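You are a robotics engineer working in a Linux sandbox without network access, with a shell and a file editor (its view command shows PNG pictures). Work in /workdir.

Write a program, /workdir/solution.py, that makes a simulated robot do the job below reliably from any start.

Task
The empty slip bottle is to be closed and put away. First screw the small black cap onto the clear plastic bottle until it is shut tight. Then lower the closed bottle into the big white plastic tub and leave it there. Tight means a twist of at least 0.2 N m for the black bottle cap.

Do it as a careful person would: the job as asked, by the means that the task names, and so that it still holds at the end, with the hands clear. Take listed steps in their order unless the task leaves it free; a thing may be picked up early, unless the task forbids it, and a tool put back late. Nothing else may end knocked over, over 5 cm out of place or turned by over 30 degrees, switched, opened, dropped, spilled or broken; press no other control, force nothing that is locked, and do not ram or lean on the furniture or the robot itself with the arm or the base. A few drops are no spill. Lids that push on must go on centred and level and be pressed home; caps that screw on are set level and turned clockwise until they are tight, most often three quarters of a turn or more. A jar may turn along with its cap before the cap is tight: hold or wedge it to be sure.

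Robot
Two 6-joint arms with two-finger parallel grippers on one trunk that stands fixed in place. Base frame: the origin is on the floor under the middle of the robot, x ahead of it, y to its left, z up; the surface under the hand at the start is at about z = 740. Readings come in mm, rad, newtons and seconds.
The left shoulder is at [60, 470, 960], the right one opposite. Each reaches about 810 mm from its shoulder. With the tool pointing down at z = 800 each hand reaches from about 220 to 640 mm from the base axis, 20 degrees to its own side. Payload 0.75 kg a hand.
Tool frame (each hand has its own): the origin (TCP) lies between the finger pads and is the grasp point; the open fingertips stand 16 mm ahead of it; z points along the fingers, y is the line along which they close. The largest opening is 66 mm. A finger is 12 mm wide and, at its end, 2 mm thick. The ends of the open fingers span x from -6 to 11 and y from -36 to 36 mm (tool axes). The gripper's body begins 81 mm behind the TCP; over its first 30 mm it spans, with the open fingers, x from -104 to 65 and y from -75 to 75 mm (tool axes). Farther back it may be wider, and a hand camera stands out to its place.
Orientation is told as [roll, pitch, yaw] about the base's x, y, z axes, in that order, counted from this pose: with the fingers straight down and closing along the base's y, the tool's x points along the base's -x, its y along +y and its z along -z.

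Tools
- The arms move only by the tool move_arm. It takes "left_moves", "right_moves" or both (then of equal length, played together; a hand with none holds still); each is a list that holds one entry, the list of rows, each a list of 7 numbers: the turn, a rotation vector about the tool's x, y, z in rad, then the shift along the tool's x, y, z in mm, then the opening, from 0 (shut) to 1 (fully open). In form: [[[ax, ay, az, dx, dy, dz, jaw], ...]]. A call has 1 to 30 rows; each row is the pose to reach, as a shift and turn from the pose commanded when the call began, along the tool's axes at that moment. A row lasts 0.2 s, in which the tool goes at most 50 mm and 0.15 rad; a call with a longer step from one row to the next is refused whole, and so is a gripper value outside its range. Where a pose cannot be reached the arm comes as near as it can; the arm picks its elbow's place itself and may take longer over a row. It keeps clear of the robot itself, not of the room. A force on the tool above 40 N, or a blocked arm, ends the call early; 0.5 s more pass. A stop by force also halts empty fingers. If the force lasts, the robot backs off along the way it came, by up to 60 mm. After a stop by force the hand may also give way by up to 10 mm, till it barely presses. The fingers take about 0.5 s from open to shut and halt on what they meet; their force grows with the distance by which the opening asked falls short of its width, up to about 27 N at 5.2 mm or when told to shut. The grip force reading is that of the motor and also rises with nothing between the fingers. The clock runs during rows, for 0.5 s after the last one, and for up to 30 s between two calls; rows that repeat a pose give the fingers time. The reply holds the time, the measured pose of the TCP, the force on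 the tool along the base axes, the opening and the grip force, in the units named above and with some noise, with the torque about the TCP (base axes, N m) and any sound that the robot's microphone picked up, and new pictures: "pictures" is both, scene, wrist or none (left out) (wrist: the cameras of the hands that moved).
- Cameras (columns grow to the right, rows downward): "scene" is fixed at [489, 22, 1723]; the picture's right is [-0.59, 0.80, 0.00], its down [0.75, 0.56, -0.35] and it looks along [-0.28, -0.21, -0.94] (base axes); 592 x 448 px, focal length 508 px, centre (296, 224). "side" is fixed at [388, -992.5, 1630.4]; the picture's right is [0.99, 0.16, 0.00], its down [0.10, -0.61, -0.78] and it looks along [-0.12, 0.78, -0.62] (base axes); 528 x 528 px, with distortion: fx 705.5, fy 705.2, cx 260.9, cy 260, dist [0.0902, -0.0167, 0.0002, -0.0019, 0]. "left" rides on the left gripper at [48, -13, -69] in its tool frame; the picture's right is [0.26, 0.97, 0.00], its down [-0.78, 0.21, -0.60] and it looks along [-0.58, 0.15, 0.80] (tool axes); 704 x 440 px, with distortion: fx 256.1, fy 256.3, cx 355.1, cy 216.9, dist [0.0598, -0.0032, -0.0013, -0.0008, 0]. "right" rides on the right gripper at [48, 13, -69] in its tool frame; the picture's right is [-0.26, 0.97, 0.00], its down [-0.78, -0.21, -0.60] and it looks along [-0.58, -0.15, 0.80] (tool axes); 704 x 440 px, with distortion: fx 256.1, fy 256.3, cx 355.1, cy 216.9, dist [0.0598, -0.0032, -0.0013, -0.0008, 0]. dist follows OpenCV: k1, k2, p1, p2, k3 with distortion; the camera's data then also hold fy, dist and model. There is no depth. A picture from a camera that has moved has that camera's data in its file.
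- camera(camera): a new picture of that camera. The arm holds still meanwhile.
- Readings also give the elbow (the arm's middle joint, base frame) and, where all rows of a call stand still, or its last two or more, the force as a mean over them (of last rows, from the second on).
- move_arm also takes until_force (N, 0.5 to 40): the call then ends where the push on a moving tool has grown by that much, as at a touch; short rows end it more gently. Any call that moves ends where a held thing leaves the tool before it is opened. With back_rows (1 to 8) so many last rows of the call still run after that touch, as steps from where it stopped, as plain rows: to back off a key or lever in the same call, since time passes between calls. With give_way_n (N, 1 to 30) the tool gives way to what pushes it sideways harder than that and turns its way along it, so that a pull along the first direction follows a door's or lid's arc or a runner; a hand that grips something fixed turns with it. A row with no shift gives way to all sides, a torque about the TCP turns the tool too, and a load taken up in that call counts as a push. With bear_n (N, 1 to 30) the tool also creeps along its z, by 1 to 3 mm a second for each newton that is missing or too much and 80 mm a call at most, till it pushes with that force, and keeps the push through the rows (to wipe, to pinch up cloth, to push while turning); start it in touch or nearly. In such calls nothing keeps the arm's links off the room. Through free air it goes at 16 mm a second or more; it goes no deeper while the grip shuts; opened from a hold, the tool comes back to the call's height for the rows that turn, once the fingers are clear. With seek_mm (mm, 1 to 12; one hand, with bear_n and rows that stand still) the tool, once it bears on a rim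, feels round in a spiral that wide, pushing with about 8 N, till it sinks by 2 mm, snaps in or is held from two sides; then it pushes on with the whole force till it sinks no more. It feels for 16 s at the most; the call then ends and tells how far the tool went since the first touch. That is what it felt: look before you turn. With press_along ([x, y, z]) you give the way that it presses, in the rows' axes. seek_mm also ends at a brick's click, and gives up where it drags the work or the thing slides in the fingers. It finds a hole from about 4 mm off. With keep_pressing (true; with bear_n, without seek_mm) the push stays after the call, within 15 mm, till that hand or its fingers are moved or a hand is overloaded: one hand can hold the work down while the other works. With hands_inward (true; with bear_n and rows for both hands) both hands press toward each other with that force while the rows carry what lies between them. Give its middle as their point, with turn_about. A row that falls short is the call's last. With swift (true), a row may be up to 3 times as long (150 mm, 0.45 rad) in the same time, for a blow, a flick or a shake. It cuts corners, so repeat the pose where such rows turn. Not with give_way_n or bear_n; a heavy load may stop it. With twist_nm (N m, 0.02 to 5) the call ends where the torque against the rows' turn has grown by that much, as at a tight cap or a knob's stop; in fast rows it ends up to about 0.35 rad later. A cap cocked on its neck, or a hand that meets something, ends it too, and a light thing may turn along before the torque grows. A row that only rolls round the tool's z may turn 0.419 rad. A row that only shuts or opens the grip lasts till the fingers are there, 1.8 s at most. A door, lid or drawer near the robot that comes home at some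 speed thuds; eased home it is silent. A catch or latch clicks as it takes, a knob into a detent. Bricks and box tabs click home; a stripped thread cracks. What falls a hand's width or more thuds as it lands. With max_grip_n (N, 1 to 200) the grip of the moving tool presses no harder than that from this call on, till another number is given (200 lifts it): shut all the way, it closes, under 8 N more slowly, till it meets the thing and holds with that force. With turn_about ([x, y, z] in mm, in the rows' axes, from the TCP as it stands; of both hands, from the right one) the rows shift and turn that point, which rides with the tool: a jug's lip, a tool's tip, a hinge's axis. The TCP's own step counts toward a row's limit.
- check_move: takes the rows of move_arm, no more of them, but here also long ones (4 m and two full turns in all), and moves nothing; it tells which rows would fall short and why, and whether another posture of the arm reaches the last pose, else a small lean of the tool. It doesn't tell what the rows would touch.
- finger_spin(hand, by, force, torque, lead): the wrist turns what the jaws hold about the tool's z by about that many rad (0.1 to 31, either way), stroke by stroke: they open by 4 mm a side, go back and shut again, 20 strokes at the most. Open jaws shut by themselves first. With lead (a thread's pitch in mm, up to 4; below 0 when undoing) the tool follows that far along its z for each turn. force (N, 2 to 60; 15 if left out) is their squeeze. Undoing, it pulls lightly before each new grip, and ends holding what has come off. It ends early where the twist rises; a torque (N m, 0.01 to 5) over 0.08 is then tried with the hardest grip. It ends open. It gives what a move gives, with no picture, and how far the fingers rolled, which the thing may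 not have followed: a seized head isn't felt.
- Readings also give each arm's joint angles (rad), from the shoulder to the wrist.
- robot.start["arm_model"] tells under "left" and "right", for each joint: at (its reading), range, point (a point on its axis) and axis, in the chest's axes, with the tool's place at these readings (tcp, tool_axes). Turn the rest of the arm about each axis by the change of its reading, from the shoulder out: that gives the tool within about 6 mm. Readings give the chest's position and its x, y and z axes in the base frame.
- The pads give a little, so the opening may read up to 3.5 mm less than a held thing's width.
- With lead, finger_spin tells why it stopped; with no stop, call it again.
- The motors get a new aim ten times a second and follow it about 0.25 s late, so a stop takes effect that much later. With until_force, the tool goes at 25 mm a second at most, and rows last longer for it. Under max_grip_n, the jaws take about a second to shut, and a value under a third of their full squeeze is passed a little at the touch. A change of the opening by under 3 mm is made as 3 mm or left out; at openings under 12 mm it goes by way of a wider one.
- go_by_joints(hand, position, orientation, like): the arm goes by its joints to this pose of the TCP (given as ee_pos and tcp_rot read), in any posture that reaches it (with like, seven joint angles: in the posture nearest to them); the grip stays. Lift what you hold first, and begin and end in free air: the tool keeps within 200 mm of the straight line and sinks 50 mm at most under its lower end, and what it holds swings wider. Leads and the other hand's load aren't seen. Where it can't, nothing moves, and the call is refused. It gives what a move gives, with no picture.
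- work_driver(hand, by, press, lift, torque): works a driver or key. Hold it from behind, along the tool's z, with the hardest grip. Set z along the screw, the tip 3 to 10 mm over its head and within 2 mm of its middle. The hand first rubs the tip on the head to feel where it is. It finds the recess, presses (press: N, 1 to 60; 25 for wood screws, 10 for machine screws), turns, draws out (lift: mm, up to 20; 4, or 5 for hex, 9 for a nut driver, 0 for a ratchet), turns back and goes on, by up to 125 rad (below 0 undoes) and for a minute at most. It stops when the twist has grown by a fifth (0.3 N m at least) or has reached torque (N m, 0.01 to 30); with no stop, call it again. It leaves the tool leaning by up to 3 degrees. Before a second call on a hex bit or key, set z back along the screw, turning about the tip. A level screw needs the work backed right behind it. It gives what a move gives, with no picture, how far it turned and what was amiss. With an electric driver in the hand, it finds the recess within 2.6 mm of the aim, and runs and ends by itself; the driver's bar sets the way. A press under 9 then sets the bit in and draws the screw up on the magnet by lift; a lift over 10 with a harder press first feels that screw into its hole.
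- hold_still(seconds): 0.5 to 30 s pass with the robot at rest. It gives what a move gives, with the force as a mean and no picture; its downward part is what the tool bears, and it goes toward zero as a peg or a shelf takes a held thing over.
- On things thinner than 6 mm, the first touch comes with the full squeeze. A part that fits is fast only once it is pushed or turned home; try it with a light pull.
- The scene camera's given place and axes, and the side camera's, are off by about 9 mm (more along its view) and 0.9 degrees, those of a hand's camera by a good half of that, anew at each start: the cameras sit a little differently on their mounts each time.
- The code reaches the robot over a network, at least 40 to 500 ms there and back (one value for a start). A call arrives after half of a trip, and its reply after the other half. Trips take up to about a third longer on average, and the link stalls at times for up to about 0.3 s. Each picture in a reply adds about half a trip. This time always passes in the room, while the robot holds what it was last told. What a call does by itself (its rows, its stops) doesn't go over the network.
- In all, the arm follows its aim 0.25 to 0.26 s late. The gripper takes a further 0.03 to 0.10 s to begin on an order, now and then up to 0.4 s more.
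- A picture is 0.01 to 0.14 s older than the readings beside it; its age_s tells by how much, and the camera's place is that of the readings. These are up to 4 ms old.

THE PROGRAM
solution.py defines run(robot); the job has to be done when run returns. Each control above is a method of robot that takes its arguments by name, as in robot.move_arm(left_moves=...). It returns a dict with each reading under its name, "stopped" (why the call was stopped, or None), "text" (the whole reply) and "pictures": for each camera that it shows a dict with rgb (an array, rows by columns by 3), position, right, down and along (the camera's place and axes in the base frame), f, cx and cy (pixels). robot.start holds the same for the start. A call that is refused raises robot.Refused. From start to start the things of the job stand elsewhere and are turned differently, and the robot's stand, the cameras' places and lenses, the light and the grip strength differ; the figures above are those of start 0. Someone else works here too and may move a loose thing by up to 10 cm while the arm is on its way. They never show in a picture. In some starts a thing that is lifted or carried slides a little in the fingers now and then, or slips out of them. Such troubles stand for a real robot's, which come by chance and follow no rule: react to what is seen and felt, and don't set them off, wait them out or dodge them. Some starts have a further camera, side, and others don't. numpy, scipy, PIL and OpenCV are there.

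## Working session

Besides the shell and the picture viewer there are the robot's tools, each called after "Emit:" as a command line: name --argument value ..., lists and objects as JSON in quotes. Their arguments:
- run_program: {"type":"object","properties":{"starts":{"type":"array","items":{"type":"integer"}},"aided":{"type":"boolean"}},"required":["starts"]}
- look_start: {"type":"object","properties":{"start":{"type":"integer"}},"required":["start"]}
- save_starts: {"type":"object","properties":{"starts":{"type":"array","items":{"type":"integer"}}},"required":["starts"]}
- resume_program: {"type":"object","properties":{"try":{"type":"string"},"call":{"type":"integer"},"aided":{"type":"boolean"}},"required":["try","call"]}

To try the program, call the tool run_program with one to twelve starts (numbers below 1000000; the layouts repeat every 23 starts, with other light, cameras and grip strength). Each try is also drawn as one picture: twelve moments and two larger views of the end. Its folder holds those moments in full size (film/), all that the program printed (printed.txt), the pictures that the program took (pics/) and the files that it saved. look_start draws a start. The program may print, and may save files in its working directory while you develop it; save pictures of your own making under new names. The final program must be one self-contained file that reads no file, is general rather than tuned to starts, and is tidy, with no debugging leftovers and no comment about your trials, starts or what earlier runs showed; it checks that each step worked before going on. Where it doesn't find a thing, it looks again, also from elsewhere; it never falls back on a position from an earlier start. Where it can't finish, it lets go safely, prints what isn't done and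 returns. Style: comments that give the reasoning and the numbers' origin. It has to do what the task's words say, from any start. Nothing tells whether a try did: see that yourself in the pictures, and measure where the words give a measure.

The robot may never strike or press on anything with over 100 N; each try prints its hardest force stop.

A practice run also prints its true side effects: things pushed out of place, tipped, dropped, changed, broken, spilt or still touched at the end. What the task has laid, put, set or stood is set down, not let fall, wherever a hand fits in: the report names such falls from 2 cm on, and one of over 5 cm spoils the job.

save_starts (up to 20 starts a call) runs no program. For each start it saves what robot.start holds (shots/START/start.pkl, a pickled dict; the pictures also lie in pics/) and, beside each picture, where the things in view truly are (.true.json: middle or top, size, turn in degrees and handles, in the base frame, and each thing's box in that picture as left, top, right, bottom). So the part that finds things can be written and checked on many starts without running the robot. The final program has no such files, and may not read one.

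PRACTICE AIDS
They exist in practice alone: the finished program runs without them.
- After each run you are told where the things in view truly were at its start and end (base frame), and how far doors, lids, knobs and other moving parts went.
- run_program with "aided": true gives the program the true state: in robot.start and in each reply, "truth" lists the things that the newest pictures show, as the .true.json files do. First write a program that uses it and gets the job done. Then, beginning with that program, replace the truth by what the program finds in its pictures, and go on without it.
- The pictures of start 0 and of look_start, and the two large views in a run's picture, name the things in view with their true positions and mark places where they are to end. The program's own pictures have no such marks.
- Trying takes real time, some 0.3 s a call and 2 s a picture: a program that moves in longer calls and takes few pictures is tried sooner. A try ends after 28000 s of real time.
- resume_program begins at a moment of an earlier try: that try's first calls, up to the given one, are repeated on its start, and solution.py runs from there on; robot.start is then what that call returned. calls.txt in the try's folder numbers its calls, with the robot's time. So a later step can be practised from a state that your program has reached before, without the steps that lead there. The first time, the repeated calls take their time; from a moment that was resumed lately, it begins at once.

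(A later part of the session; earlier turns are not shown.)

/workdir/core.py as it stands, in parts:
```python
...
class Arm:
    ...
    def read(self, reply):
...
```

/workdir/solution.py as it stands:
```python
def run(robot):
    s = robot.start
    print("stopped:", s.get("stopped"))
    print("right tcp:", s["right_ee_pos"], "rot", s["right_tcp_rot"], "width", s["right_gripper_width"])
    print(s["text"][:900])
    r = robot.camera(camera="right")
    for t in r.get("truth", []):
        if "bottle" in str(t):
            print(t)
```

```bash
cd /workdir; cp old/solution_049.py solution.py; cut -c1-200 runs/050_start236/calls.txt | sed -n '170,230p'; ls runs/050_start236/film
```

```text
170 317.1 s camera
171 318.1 s move_arm
172 319.5 s move_arm
173 327.8 s move_arm
174 329.7 s move_arm
175 331.2 s move_arm
176 334.5 s move_arm
177 338.1 s move_arm
178 338.4 s camera
179 338.7 s camera
180 339.8 s move_arm
181 340.9 s move_arm
182 352.1 s move_arm
183 355.1 s move_arm
184 358.4 s move_arm
185 359.4 s move_arm
186 362.1 s move_arm
187 363.1 s move_arm
188 365.4 s move_arm
189 366.4 s move_arm
190 368.0 s move_arm
191 369.9 s move_arm
192 370.9 s move_arm
193 371.3 s camera
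194 371.7 s camera
195 372.8 s move_arm
196 373.9 s move_arm
197 384.1 s move_arm
198 387.3 s move_arm
199 388.3 s move_arm
200 390.8 s move_arm
201 391.8 s move_arm
202 394.8 s move_arm
203 395.8 s move_arm
204 398.6 s move_arm
205 400.4 s move_arm
206 401.7 s move_arm
207 403.7 s move_arm
208 404.6 s move_arm
209 406.8 s move_arm
210 407.8 s move_arm
211 411.4 s move_arm
00_0s.png
01_36s.png
02_58s.png
03_84s.png
04_107s.png
05_135s.png
06_170s.png
07_201s.png
08_249s.png
09_310s.png
10_338s.png
11_411s.png
```

```bash
cd /workdir; cmp solution.py old/solution_049.py && echo restored; ls runs/050_start236/pics | grep -E "^1(6[6-9]|7|8|9)" ; cat ms.py; sed -n 1,275p src/c_arm.py
```

```text
restored
179_left.json
179_left.png
181_left.json
181_left.png
185_right.json
185_right.png
187_right.json
187_right.png
189_right.json
189_right.png
191_right.json
191_right.png
194_right.json
194_right.png
197_right.json
197_right.png
198_scene.json
198_scene.png
199_side.json
199_side.png
"""ms.py RUN pic... : sheet of raw pictures"""
import sys,cv2,glob,numpy as np
from viz import sheet
ims=[];L=[];S=.66
for a in sys.argv[1:]:
    if 'start' in a: run=a; continue
    if a[0]=='z': S=float(a[1:]); continue
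    for f in sorted(glob.glob(f'runs/{run}/pics/{int(a):03d}_*.png')):
        im=(255*(cv2.imread(f)/255.)**.75).astype(np.uint8); ims.append(cv2.resize(im,None,fx=S,fy=S,interpolation=cv2.INTER_AREA)); L.append(run[4:]+' '+f.split('/')[-1][:-4])
sheet(ims,max(1,1420//max(i.shape[1] for i in ims)),labels=L)
# ---------------------------------------------------------------------------------------
# Moving. Each joint sticks until its command leads it by some mrad, which at the tool is
# up to 15 mm. Paths are therefore planned in joint angles, and each joint is given that
# lead in the direction it is to go.
# ---------------------------------------------------------------------------------------

JOINTS = [0, 1, 3, 4, 5, 6]   # the third reading is a dummy: its range is zero
# The lead of waist, shoulder, elbow, forearm, wrist and roll, fitted to commanded against
# measured angles: friction without load, and for each m of the hand's lever about the joint,
# further friction and the sag under its weight.
FRICTION = np.array([2.3, 5.0, 3.3, 1.9, 3.2, 2.7]) / 1000
LOAD_FRICTION = np.array([0, 33.5, 9.7, 0, 0, 0]) / 1000
SAG = np.array([0, 51.0, 24.0, 0, 0, 0]) / 1000
# Changes smaller than this (about 0.5 mm at the tool) are not worth a reversal of the joint.
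LEAST_CHANGE = np.array([1, 1.5, 1.5, 2.5, 2.5, 5]) / 1000
STIFFNESS = 300e3   # N mm per rad of shoulder and elbow: force readings against their lag
WRIST_BACK = 200.0  # from the TCP to the wrist's centre, after the arm model
ROLL_LIMIT = 2.8    # the roll joint ends at 3.05


class Arm:
    """One arm with its gripper and its camera."""

    def __init__(self, robot, name):
        self.robot, self.name = robot, name
        start = robot.start
        model = start["arm_model"][name]
        origin, chest = np.array(start["chest position"]), np.array(start["chest axes"])
        self.zero = np.array(model["at"])[JOINTS]
        self.limits = np.array(model["range"])[JOINTS]
        self.pivots = np.array(model["point"])[JOINTS] @ chest + origin
        self.hinges = unit(np.array(model["axis"])[JOINTS] @ chest)
        self.zero_tcp = np.array(model["tcp"]) @ chest + origin
        self.zero_axes = Rotation.from_matrix((np.array(model["tool_axes"]) @ chest).T).as_matrix()
        self.roll_sign = np.sign(self.hinges[5] @ self.zero_axes[:, 2])
        self.shoulder = self.pivots[1]
        self.skew = np.eye(3)   # takes the tool's axes as they are read to the true ones
        self.read(start)
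        self.lose_command()
        self.jaw = 1.0
        self.lens = None, None, -1.0   # the camera's place and axes in the tool frame, and a score

    def read(self, reply):
        def get(key):
            return np.array(reply[f"{self.name}_{key}"], float)

        as_read = Rotation.from_euler("xyz", get("tcp_rot")).as_matrix() @ DOWNWARD
        self.tcp, self.axes = get("ee_pos"), self.skew @ as_read
        self.force, self.width = get("ft_force"), float(get("gripper_width"))
        self.squeeze = float(get("grip_force"))
        self.twist = -get("torque") @ as_read[:, 2]   # N m against a clockwise turn
        # The pose is read to finer steps than the angles are.
        self.joints = self.solve(self.tcp, as_read, get("joint angles")[JOINTS])

    def forward(self, joints):
        """The tool's place and axes at these angles, and each joint's point and axis."""
        rotation, shift = np.eye(3), np.zeros(3)
        pivots, hinges = [], []
        turns = turn(self.hinges * (joints - self.zero)[:, None])
        for pivot, hinge, step in zip(self.pivots, self.hinges, turns):
            pivots.append(rotation @ pivot + shift)
            hinges.append(rotation @ hinge)
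            shift = shift + rotation @ (pivot - step @ pivot)
            rotation = rotation @ step
        return (rotation @ self.zero_tcp + shift, rotation @ self.zero_axes,
                np.array(pivots), np.array(hinges))

    def solve(self, tcp, axes, joints):
        """The angles that come nearest to a pose, starting from these."""
        for _ in range(40):
            place, frame, pivots, hinges = self.forward(joints)
            error = np.r_[tcp - place, WRIST_BACK * rotvec(axes @ frame.T)]
            if np.linalg.norm(error) < 0.02:
                break
            jac = np.c_[np.cross(hinges, place - pivots), WRIST_BACK * hinges].T
            change = np.linalg.solve(jac.T @ jac + 4 * np.eye(6), jac.T @ error)
            joints = np.clip(joints + change * min(1.0, 0.3 / np.abs(change).max()), *self.limits.T)
        return joints

    def stretch(self, tcp, axes):
        """How far the wrist is from the shoulder in this pose; the straight arm has 605 mm."""
        return np.linalg.norm(tcp - WRIST_BACK * self.skew.T @ axes[:, 2] - self.shoulder)

    def facing(self, place, lean=0.0, roll=0.0):
        """Tool axes with the fingers leaning outward from straight down, and the camera
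        looking away from the shoulder over this place, or roll to the left of that."""
        bearing = np.arctan2(place[1] - self.shoulder[1], place[0] - self.shoulder[0])
        return turn((bearing + roll) * UP) @ turn([0, -lean, 0]) @ DOWNWARD

    def lead(self, joints, heading):
        """How far the command is ahead of joints that go this way (-1, 1, or 0 for at ease)."""
        place, frame, pivots, hinges = self.forward(joints)
        lever = -np.cross(hinges, place - 120 * frame[:, 2] - pivots)[:, 2] / 1000
        return heading * (FRICTION + LOAD_FRICTION * lever) - SAG * lever

    def lose_command(self, heading=0):
        """Rows count from the commanded pose, which is not told. At the start and after a stop
        it is one that leaves the arm at ease; after a free move it leads by the friction."""
        self.command = self.joints + self.lead(self.joints, heading)
        self.checks = np.zeros(6)

    def send(self, rows, pictures="none", **options):
        reply = self.robot.move_arm(**{f"{self.name}_moves": [np.array(rows, float).tolist()]},
                                    pictures=pictures, **options)
        self.read(reply)
        if reply["stopped"]:
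            self.lose_command()
            raise Halt(f"the {self.name} arm was stopped: {reply['stopped']}")
        return reply

    def drive(self, commands):
        """Command these joint angles, a row each, and the last twice for the arm to settle."""
        commands = [*commands, commands[-1]]
        while commands:
            tcp, axes = self.forward(self.command)[:2]
            rows, last = [], self.command
            while commands and len(rows) < 30:
                # Split what is longer than a row may be: 50 mm and 0.15 rad.
                before, after = self.forward(last), self.forward(commands[0])
                size = max(np.linalg.norm(after[0] - before[0]) / 47,
                           np.linalg.norm(rotvec(after[1] @ before[1].T)) / 0.14)
                last = commands.pop(0) if size <= 1 else last + (commands[0] - last) / np.ceil(size)
                place, frame = self.forward(last)[:2]
                rows.append([*rotvec(axes.T @ frame), *(axes.T @ (place - tcp)), self.jaw])
            self.send(rows)
            self.command = last

    def move(self, tcp, axes=None, pace=40, touching=False):
        """Go straight to a pose at pace mm a row; the last rows slow down."""
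        axes = self.axes if axes is None else axes
        if self.stretch(tcp, axes) > 600:
            raise Setback(f"the {self.name} arm does not reach that far")
        shift, spin = tcp - self.tcp, rotvec(axes @ self.axes.T)
        count = max(np.linalg.norm(shift) / pace, np.linalg.norm(spin) / 0.13, 0.1)
        short = [back for back in (0, 0.1, 0.35, 0.8, *np.arange(1.5, count)) if back < count]
        start, held, joints = self.joints, self.joints.copy(), self.joints
        command, heading, commands = self.command, np.zeros(6), []
        for part in 1 - np.array(short[::-1]) / count:
            frame = self.skew.T @ turn(spin * part) @ self.axes
            joints = self.solve(self.tcp + shift * part, frame, joints)
            change = joints - held
            moving = np.abs(change) > np.where(change * heading > 0, 0, LEAST_CHANGE)
            heading[moving] = np.sign(change[moving])
            held[moving] = joints[moving]
            command = np.where(moving, held + self.lead(joints, heading), command)
            commands.append(command)
        self.drive(commands)
        # A joint that has slid freely, and not so fast as to overshoot, shows where its command
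        # is. Each such check scatters by about 1 mm at the tool, so a running mean is kept.
        slid = (self.joints - start) * heading
        telling = (slid > 0.004) & (slid < 0.3) & (not touching)
        self.checks += telling
        error = np.clip(self.command - self.joints - self.lead(self.joints, heading), -0.02, 0.02)
        self.command = self.command - telling * error / np.minimum(self.checks + 1, 8)

    def rolled(self):
        """How far the hand is rolled to the left of the middle of its range."""
        return -self.roll_sign * self.joints[5]

    def roll(self, by, pace=0.4):
        """Roll the wrist alone, clockwise as seen from behind the hand, at pace rad a row."""
        count = max(1, int(np.ceil(abs(by) / pace)))
        self.send([[0, 0, by * (k + 1) / count, 0, 0, 0, self.jaw] for k in range(count)])
        self.command = self.command + np.eye(6)[5] * by * self.roll_sign

    def bear(self, force):
        """Press straight down with about this force, or with 0 stay put without any strain.

        A command that merely lies below the tool would also push sideways; so each joint is
        offset by its own share of the force.
        """
        place, _, pivots, hinges = self.forward(self.joints)
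        share = -np.cross(hinges, place - pivots)[:, 2] * force / STIFFNESS
        lead = self.lead(self.joints, np.eye(6)[1] * np.sign(force))   # the shoulder goes down
        change = (self.joints + lead + share - self.command) * [1, 1, 1, 1, 1, 0]
        before = self.joints
        self.drive([self.command + change * part for part in (0.4, 0.7, 0.9, 1.0)])
        if self.tcp[2] > place[2] + 4:   # the robot had already eased off by itself
            self.lose_command(np.sign(self.joints - before))

    def sink(self, tcp, axes, beyond=7.0, steps=3):
        """Go down to a pose and on until something stops the hand. Returns whether it did.

        The force readings hold more friction than this touch has force, but a hand that is
        held up stays several mm above its aim.
        """
        for step in range(1, steps + 1):
            aim = tcp - step * beyond * UP
            self.move(aim, axes, pace=6, touching=True)
            if self.tcp[2] - aim[2] > beyond / 2:
                return True
        return False

    def grip(self, width):
        self.jaw = width / OPEN
        self.send([[0, 0, 0, 0, 0, 0, self.jaw]] * 2, max_grip_n=200)

    def look(self):
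        """A picture from the hand's camera, with the fingers left out."""
        reply = self.send([[0, 0, 0, 0, 0, 0, self.jaw]], pictures="wrist")
        view = View(reply["pictures"][self.name])
        if self.jaw == 1 and self.lens[2] < 0.8:   # a sound fit scores 0.7 to 0.97
            self.calibrate(view)
        view.eye, view.axes = self.tcp + self.axes @ self.lens[0], self.axes @ self.lens[1]
        view.cover_fingers(self.tcp, self.axes, self.width)
        return view

    def calibrate(self, view):
        as_read = self.skew.T @ self.axes
        view.eye, view.axes = as_read.T @ (view.eye - self.tcp), as_read.T @ view.axes
        self.lens = max(self.lens, view.locate_camera(), key=lambda lens: lens[2])

    def righting(self, thing):
        """The turn about the TCP that stands a thing upright, as a rotation and a shift."""
        fix = swing(thing.axis, UP)
        return fix, self.tcp - fix @ self.tcp

    def level(self, view, thing):
        """Take a standing thing's axis for the true upright, and correct hand and view by it."""
        fix, shift = self.righting(thing)
        self.skew, self.axes = fix @ self.skew, fix @ self.axes
        view.eye, view.axes = fix @ view.eye + shift, fix @ view.axes
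        return thing.moved(fix, shift)

    def inward(self, thing):
        """A sighting in the tool frame."""
        return thing.moved(self.axes.T, -self.axes.T @ self.tcp)

    def outward(self, thing):
        return thing.moved(self.axes, self.tcp)


class Load:
    """A thing in a hand."""

    def __init__(self, arm, shape, outline, thing):
        self.arm, self.shape, self.outline = arm, shape, outline
        self.held = arm.inward(thing)   # how it sits in the tool frame
        self.guess = self.held          # what the next look starts from
        self.home = thing.foot          # where to put it down should a step fail

    def now(self):
        return self.arm.outward(self.held)

    def pose(self, foot):
        """The hand's pose that has the thing upright with its foot here."""
        axes = self.arm.facing(foot, roll=self.arm.rolled())
        axes = swing(axes @ self.held.axis, UP) @ axes
        return foot - axes @ self.held.foot, axes

    def carry(self, foot, pace=20):
        self.arm.move(*self.pose(foot), pace=pace)

    def look(self):
        """Measure how the thing sits in the fingers, for it may have slid. Returns the view."""
        view, axes, guess = self.arm.look(), self.arm.axes, self.arm.outward(self.guess)
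        # Between flat pads it can only slide along them and turn about the line between them.
        found = view.fit(self.outline, guess, (4, 2, 4), (0.004, 0.04, 0.004), 12, axes)
        slid = found.score < SOUND_SCORE
        if slid:
            wider = view.fit(self.outline, guess, (10, 2, 10), (0.01, 0.25, 0.01), 30, axes)
            found = max(found, wider, key=Sighting.merit)
        if found.score < LEAST_SCORE:
            raise Setback(f"the {NAMES[self.shape]} has shifted in the fingers")
        view.cover_thing(CAP, Sighting(found.at(self.shape.height - CAP_H), found.axis))
        self.held = self.arm.inward(found)
        if slid or self.outline in (BOTTLE, CLOSED):   # a cap's tilt is too unsure to build on
            self.guess = self.held
        return view
```

View /workdir/runs/050_start236/film.png

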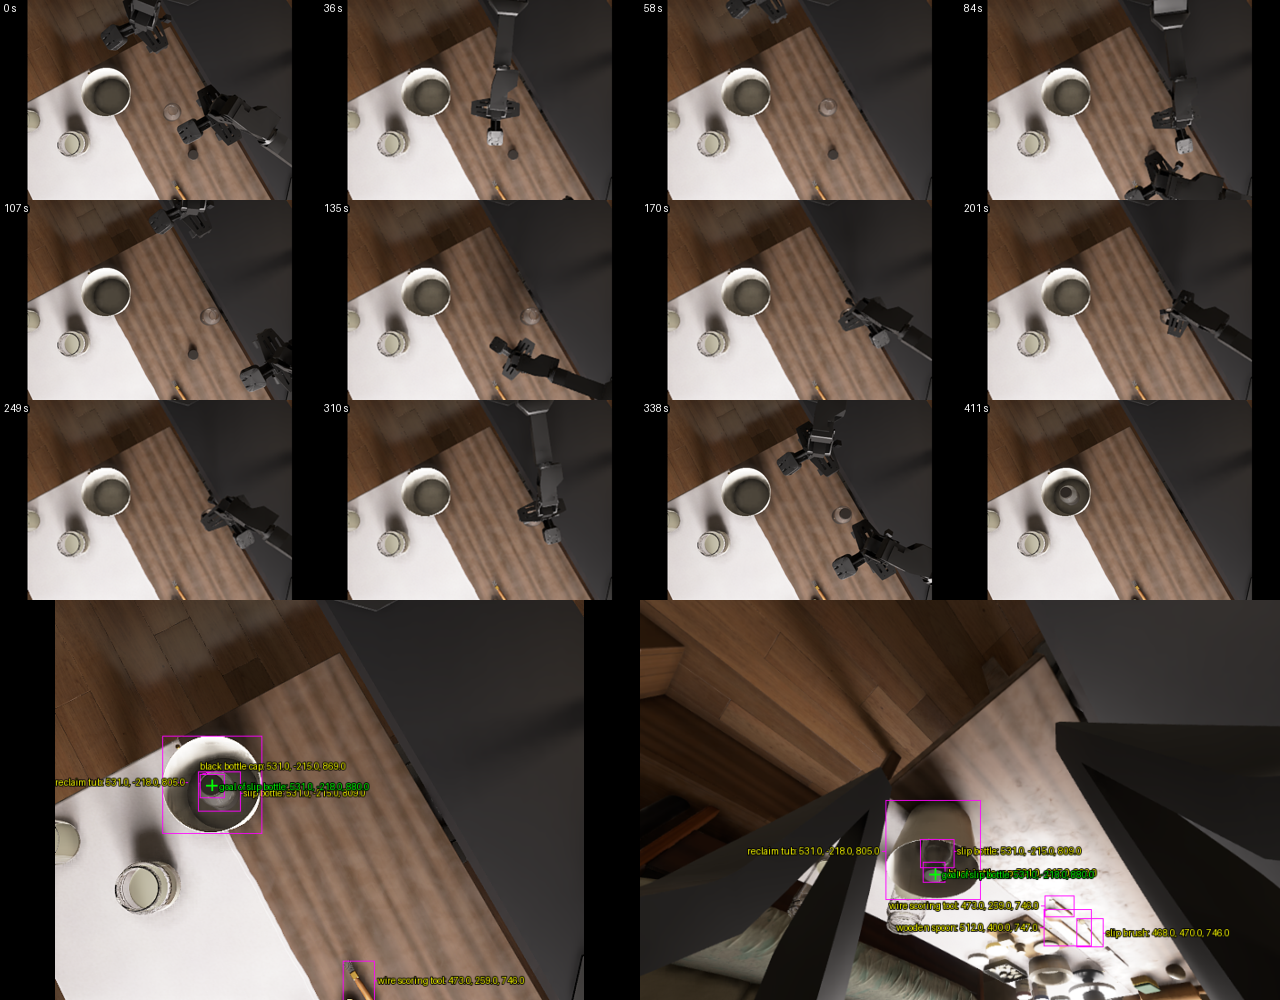

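```bash
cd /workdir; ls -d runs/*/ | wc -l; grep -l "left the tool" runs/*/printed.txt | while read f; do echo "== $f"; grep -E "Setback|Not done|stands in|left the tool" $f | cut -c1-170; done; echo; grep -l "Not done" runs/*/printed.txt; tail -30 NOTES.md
```

```text
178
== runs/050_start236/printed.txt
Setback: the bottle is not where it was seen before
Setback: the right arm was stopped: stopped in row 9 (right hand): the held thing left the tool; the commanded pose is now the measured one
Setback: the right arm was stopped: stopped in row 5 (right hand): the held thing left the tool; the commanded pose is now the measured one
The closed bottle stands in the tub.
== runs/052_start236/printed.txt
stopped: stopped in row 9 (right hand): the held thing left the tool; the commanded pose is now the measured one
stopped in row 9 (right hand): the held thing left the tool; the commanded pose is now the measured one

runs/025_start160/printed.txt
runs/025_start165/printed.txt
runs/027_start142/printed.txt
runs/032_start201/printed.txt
```

```bash
cd /workdir; cat src/a_head.py src/d_plan.py; ls src; cat build.py
```

```text
"""Screw the black cap onto the clear bottle, then stand the bottle in the white tub.

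Units are mm, rad and N in the base frame unless a name says otherwise.

The arms' readings are several mm and degrees off, by an amount that changes with the
posture but little between neighbouring poses. So every close move is aimed at the place
at which the hand's own camera shows the thing: the error is then the same in the
measurement and in the move, and it cancels.

The bottle is as wide as the jaws open, so no hand can hold its body. Instead the hand that
turns the cap also presses the bottle onto the table, whose friction holds it still.
"""
from contextlib import suppress

import cv2
import numpy as np
from scipy.ndimage import gaussian_filter1d, map_coordinates
from scipy.spatial.transform import Rotation

UP = np.array([0.0, 0.0, 1.0])
DOWNWARD = np.diag([-1.0, 1.0, -1.0])   # tool axes at roll = pitch = yaw = 0
TABLE_Z = 739.0                         # given as "about 740"
OPEN = 66.0                             # largest opening


class Setback(Exception):
    """A step did not work out; the job goes on from a fresh look at the table."""


class Halt(Setback):
    """The robot has ended a move by itself."""


def unit(v):
    return v / np.linalg.norm(v, axis=-1, keepdims=True)


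def turn(rotvec):
    return Rotation.from_rotvec(rotvec).as_matrix()


def rotvec(matrix):
    return Rotation.from_matrix(matrix).as_rotvec()


def angle(a, b):
    return np.arccos(np.clip(unit(a) @ unit(b), -1, 1))


def swing(a, b):
    """The shortest rotation that takes direction a to direction b."""
    normal = np.cross(unit(a), unit(b))
    size = np.linalg.norm(normal)
    return turn(normal * angle(a, b) / size) if size > 1e-9 else np.eye(3)


def flat(v):
    return float(np.hypot(v[0], v[1]))


def on_table(place):
    return np.array([place[0], place[1], TABLE_Z])
# ---------------------------------------------------------------------------------------
# Planning: where the hands can reach and grip without touching anything else.
# ---------------------------------------------------------------------------------------

PAD = np.array([0.0, 0.0, 10.0])   # the middle of the last 15 mm of the pads, tool frame
# Heights over a thing's foot at which PAD grips it: the fingertips then stay 2 to 4 mm
# above the table or the cap's lower edge, or above the shoulder of the open bottle.
GRIP_HEIGHT = {CAP: 10.0, BOTTLE: 124.5, CLOSED: CAP_HOME + 10}
RADIUS = {CAP: 20.0, BOTTLE: 33.0, CLOSED: 33.0, TUB: 88.0}
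# Each thing as a stack of cylinders (radius, height) that contains it.
BULK = {CAP: [(20, 16)], BOTTLE: [(33, 98), (27, 110), (20, 130)],
        CLOSED: [(33, 98), (27, 110), (20, 138)], TUB: [(88, 131)]}
# The hand is a cross, not the box that is given for it. Its parts, as (x, y, z) ranges in the
# tool frame: fingers, their rail, the camera, the bracket opposite, the motor and the wrist.
HAND_PARTS = [((-10, 12), (-42, 42), (-35, 16)), ((-28, 28), (-75, 75), (-111, -35)),
              ((25, 65), (-25, 25), (-85, -55)), ((-104, -25), (-24, 24), (-130, -81)),
              ((-45, 45), (-45, 45), (-230, -111))]
HAND = np.vstack([np.stack(np.meshgrid(*(np.linspace(*span, 5) for span in box)), -1).reshape(-1, 3)
                  for box in HAND_PARTS])
EASY_STRETCH = 582.0   # leaves the elbow bent by 0.55 rad, and room for the readings' errors
HOVER = 65.0           # a first look from this far behind a grip clears what stands there
OVER_RIM = TUB_H + 28  # the bottle's foot passes over the tub at this height
# Things are put aside between the robot's own platform and the cloth that lies beyond them.
WORK_LOW, WORK_HIGH = np.array([255.0, -160.0]), np.array([470.0, 160.0])


def in_tub(place, tub):
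    """The middles of bottle and tub are at most 39 mm apart inside, at least 106 outside."""
    return flat(place - tub) < 65


def clearance(tcp, axes, things):
    """The least distance of the hand from the table and these things, given as shape: foot."""
    points = HAND @ axes.T + tcp
    least = points[125:, 2].min() - TABLE_Z
    for shape, foot in things.items():
        apart = np.linalg.norm(points[:, :2] - foot[:2], axis=1)
        for radius, height in BULK[shape]:
            beside, above = apart - radius, points[:, 2] - TABLE_Z - height
            if shape is TUB and in_tub(tcp, foot):
                beside = TUB_R - 4 - apart
            outside = np.hypot(np.maximum(beside, 0), np.maximum(above, 0))
            least = min(least, np.where(outside > 0, outside, np.maximum(beside, above)).min())
    return least


def grip_tcp(shape, foot, axes):
    return foot + GRIP_HEIGHT[shape] * UP - axes @ PAD


def posture(arm, shape, stands, lifts, others, most):
    """The lean and the roll with which a hand can hold a thing both where it stands and where
    it is lifted to, as near to upright as may be; None if there are none."""
    for lean in np.arange(0, most + 0.01, np.radians(5)):
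        for roll in (0, 0.5, -0.5, 1, -1, 1.5, -1.5):
            def pose(foot):
                axes = arm.facing(foot, lean, roll)
                return grip_tcp(shape, foot, axes), axes

            if all(arm.stretch(*pose(foot)) < EASY_STRETCH for foot in lifts):
                if all(clearance(*pose(foot), others) > 12 for foot in stands):
                    return lean, roll
            elif roll == 0:   # leaning to a side reaches still less far
                break
    return None


def cap_roll(arm, cap, others):
    """The roll of the upright hand for picking up the cap, and the clearance that it leaves.

    Given 30 mm of room, the bottle is kept to one side, where the camera sees it past a
    finger; more than 2 rad round it would be out of the picture.
    """
    def rate(roll):
        axes = arm.facing(cap, roll=roll)
        room = clearance(grip_tcp(CAP, cap, axes), axes, others)
        aside = angle(-axes[:, 0], others[BOTTLE] - cap + 1e-6)
        return min(room, 30) - 2 * abs(aside - 1.4) - 5 * (aside > 2) - 0.3 * abs(roll), roll, room

    return max(map(rate, np.arange(-2.6, 2.61, 0.1)))[1:]


def before_tub(bottle, tub):
    """Where the bottle's foot has to be as high as the rim: 35 mm before it gets there."""
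    way = (bottle - tub) * [1, 1, 0]
    return tub + unit(way) * min(flat(way), RADIUS[TUB] + RADIUS[CLOSED] + 35) + OVER_RIM * UP


def stow_plan(arms, bottle, tub):
    """The arm and its posture for taking the bottle from this place into the tub, or None.

    Leaning by over 25 degrees, the camera would see too little of the tub and come near its rim.
    """
    lifts = [bottle + HOVER * UP, before_tub(bottle, tub), tub + OVER_RIM * UP]
    plans = [(arm, posture(arm, CLOSED, [bottle], lifts, {TUB: tub}, np.radians(25)))
             for arm in arms]
    return min((plan for plan in plans if plan[1]), key=lambda plan: plan[1][0], default=None)


def free_way(shape, start, end, others):
    """Whether a thing that is barely lifted gets there, and stands there, clear of the others."""
    way = start[:2] + np.linspace(0, 1, 20)[:, None] * (end - start)[:2]
    for other, foot in others.items():
        gaps = np.linalg.norm(way - foot[:2], axis=1) - RADIUS[shape] - RADIUS[other]
        walled = other is TUB and in_tub(start, foot)
        if walled or gaps[-1] < 40 or gaps.min() < min(25, gaps[0] - 2):
            return False
    return True


def bare_places(shape, near, views):
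    """Places to put a thing at, the best first, each with its cost in mm of way."""
    grid = np.mgrid[WORK_LOW[0]:WORK_HIGH[0]:12, WORK_LOW[1]:WORK_HIGH[1]:12].reshape(2, -1).T
    places = np.array([on_table(p) for p in grid if flat(p - near[:2]) > 25])
    # What only one camera shows at a place stands in front of it, not on it. Wood grain and
    # shadows make edges of up to 0.03; a tool that lies there makes far stronger ones.
    clutter = np.min([view.clutter(places, int(RADIUS[shape]) + 12) for view in views], 0)
    costs = np.linalg.norm(places - near, axis=1) + 6000 * np.clip(clutter - 0.03, 0, 0.1)
    return sorted(zip(costs, places), key=lambda pair: pair[0])


def shift_plan(arms, shape, start, others, views, drawback):
    """The arm, its posture and the place for putting a thing aside.

    drawback(place) tells how ill a place suits what is to come, counted in mm of way.
    """
    least, best = np.inf, None
    for cost, place in bare_places(shape, start, views):
        if cost > least or not free_way(shape, start, place, others):
            continue
        cost += drawback(place)
        for arm in arms if cost < least else ():
            ends = np.array([start, place])
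            hold = posture(arm, shape, ends, ends + HOVER * UP, others, np.radians(55))
            if hold and cost + 100 * hold[0] < least:
                least, best = cost + 100 * hold[0], (arm, hold, place)
    if best is None:
        raise Setback(f"no hand can move the {NAMES[shape]} to a better place")
    return best


def vacancy(load, others, views):
    """Where the load came from or, if there is no room any more, the next place that has."""
    for place in [load.home] + [place for _, place in bare_places(load.shape, load.home, views)]:
        place = np.r_[place[:2], load.home[2]]
        if (all(flat(place - foot) > RADIUS[load.shape] + RADIUS[other] + 15
                for other, foot in others.items())
                and clearance(*load.pose(place), others) > 10
                and load.arm.stretch(*load.pose(over(load.shape, place, others))) < 595):
            return place
    return load.home


def over(shape, place, others):
    """The point from which a thing that is carried high comes down to this place."""
    return place + 170 * UP if shape is CAP else before_tub(place, others[TUB])
a_head.py
b_vision.py
c_arm.py
d_plan.py
e_job.py
import glob,sys
parts=[open(f).read().strip('\n') for f in sorted(glob.glob('/workdir/src/*.py'))]
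txt='\n\n\n'.join(parts)+'\n'
open('/workdir/core.py','w').write(txt)
if len(sys.argv)>1:
    extra='' if sys.argv[1]=='final' else '\n\n'+open(sys.argv[1]).read()
    open('/workdir/solution.py','w').write(txt+extra)
```

```bash
cd /workdir; cat runs/*/printed.txt | grep -E "^Setback" | sed -E 's/[0-9]+/N/g' | cut -c1-120 | sort | uniq -c | sort -rn; echo; echo "final build:"; for d in runs/049_* runs/050_* runs/051_*; do cmp -s $d/solution.py solution.py && s=same || s=DIFF; echo "$d $s $(grep -o 'twist of [0-9.]*' $d/printed.txt) | $(grep Setback $d/printed.txt | cut -c10-60 | tr '\n' ';')"; done; python3 -c "import ast;ast.parse(open('solution.py').read())"; grep -nE "open\(|pickle|truth|import " solution.py; awk 'length>100' solution.py | wc -l
```

```text
     28 Setback: the bottle is not where it was seen before
     18 Setback: no hand can move the bottle to a better place
     11 Setback: injected miss
      8 Setback: something stands too near the cap
      5 Setback: the bottle cannot be seen
      5 Setback: injected slip
      4 Setback: the right arm does not reach that far
      4 Setback: the cap did not go down over the neck
      3 Setback: the tub has been moved
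      3 Setback: the left arm was stopped: stopped in row N (left hand): the force on the tool passed its limit at N N (the read
      3 Setback: the hand did not get round the bottle
      2 Setback: the tub is not where it was seen before
      2 Setback: the right arm was stopped: stopped in row N (right hand): the held thing left the tool; the commanded pose is n
      2 Setback: the cap sits askew in the fingers
      2 Setback: the cap is not where it was seen before
      2 Setback: the bottle does not stand where it was let go
      1 Setback: the bottle did not come up with the hand
      1 Setback: injected end miss

final build:
runs/049_start226 same twist of 0.26 | the bottle is not where it was seen before;
runs/050_start227 same twist of 0.26 | 
runs/050_start228 same twist of 0.29 | 
runs/050_start229 same twist of 0.29 | 
runs/050_start230 same twist of 0.23 | 
runs/050_start231 same twist of 0.28 | the bottle is not where it was seen before;
runs/050_start232 same twist of 0.28 | 
runs/050_start233 same twist of 0.29 | 
runs/050_start234 same twist of 0.27 | 
runs/050_start235 same twist of 0.28 | the bottle is not where it was seen before;
runs/050_start236 same twist of 0.30 | the bottle is not where it was seen before;the right arm was stopped: stopped in row 9 (right ;the right arm was stopped: stopped in row 5 (right ;
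runs/050_start237 same twist of 0.29 | the bottle is not where it was seen before;
runs/050_start238 same twist of 0.24 | 
runs/051_start239 same twist of 0.32 | 
runs/051_start240 same twist of 0.28 | 
runs/051_start241 same twist of 0.28 | 
runs/051_start242 same twist of 0.26 | 
runs/051_start243 same twist of 0.30 | the tub has been moved;
runs/051_start244 same twist of 0.28 | 
runs/051_start245 same twist of 0.26 | 
runs/051_start246 same twist of 0.26 | 
runs/051_start247 same twist of 0.31 | 
runs/051_start248 same twist of 0.31 | 
13:from contextlib import suppress
15:import cv2
16:import numpy as np
17:from scipy.ndimage import gaussian_filter1d, map_coordinates
18:from scipy.spatial.transform import Rotation
0
```

```bash
cd /workdir; python3 - <<'EOF'
import cv2,glob,numpy as np
ims=[]
for d in sorted(glob.glob('runs/051_start*')):
    im=cv2.imread(d+'/film.png')[600:1000,55:585]
    im=cv2.resize(im,None,fx=.66,fy=.66,interpolation=cv2.INTER_AREA)
    cv2.putText(im,d[-3:],(5,20),cv2.FONT_HERSHEY_SIMPLEX,.7,(0,255,255),2)
    ims.append(im)
while len(ims)%4: ims.append(np.zeros_like(ims[0]))
cv2.imwrite('v/ends051.png',np.vstack([np.hstack(ims[i:i+4]) for i in range(0,len(ims),4)]))
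EOF
```

```text
(no output)
```

View /workdir/v/ends051.png

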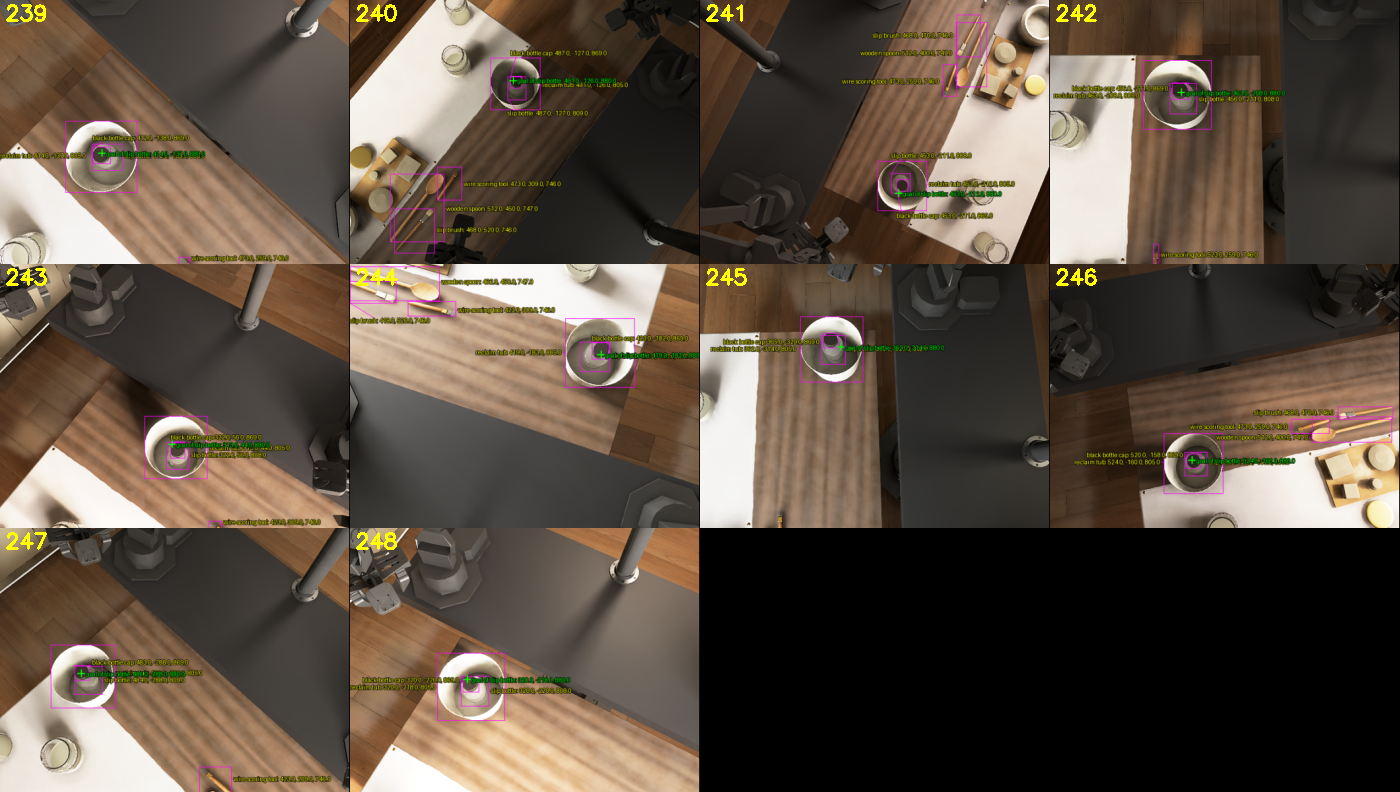

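Emit:
run_program --starts '[249]'

```text
start 249: the program ran to its end; ended at 242 s after 133 calls; force stops 0; side effects: none; picture: runs/057_start249/film.png
truly, at the start (base frame, mm): slip bottle middle [494.0, 100.0, 804.0], turned -122.0 degrees; reclaim tub middle [303.0, -110.0, 805.0], turned 137.0 degrees; black bottle cap middle [360.0, 190.0, 747.0], turned -90.0 degrees; wire scoring tool middle [473.0, 309.0, 746.0], turned -86.0 degrees; wooden spoon middle [512.0, 450.0, 747.0], turned -89.0 degrees; large clay slab middle [628.0, 355.0, 756.0], turned -85.0 degrees; slip brush middle [468.0, 520.0, 746.0], turned -93.0 degrees
truly, at the end (base frame, mm): slip bottle middle [305.0, -116.0, 808.0], turned 125.0 degrees; reclaim tub middle [303.0, -110.0, 805.0], turned 137.0 degrees; black bottle cap middle [305.0, -116.0, 869.0], turned -60.0 degrees; wire scoring tool middle [473.0, 309.0, 746.0], turned -86.0 degrees; slip brush middle [468.0, 520.0, 746.0], turned -93.0 degrees; wooden spoon middle [512.0, 450.0, 747.0], turned -89.0 degrees
Setback: the bottle is not where it was seen before
The cap is tight: it has had a twist of 0.29 N m.
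The closed bottle stands in the tub.
```

```bash
cd /workdir; cmp solution.py old/solution_049.py && echo "final file in place"
```

```text
final file in place
```

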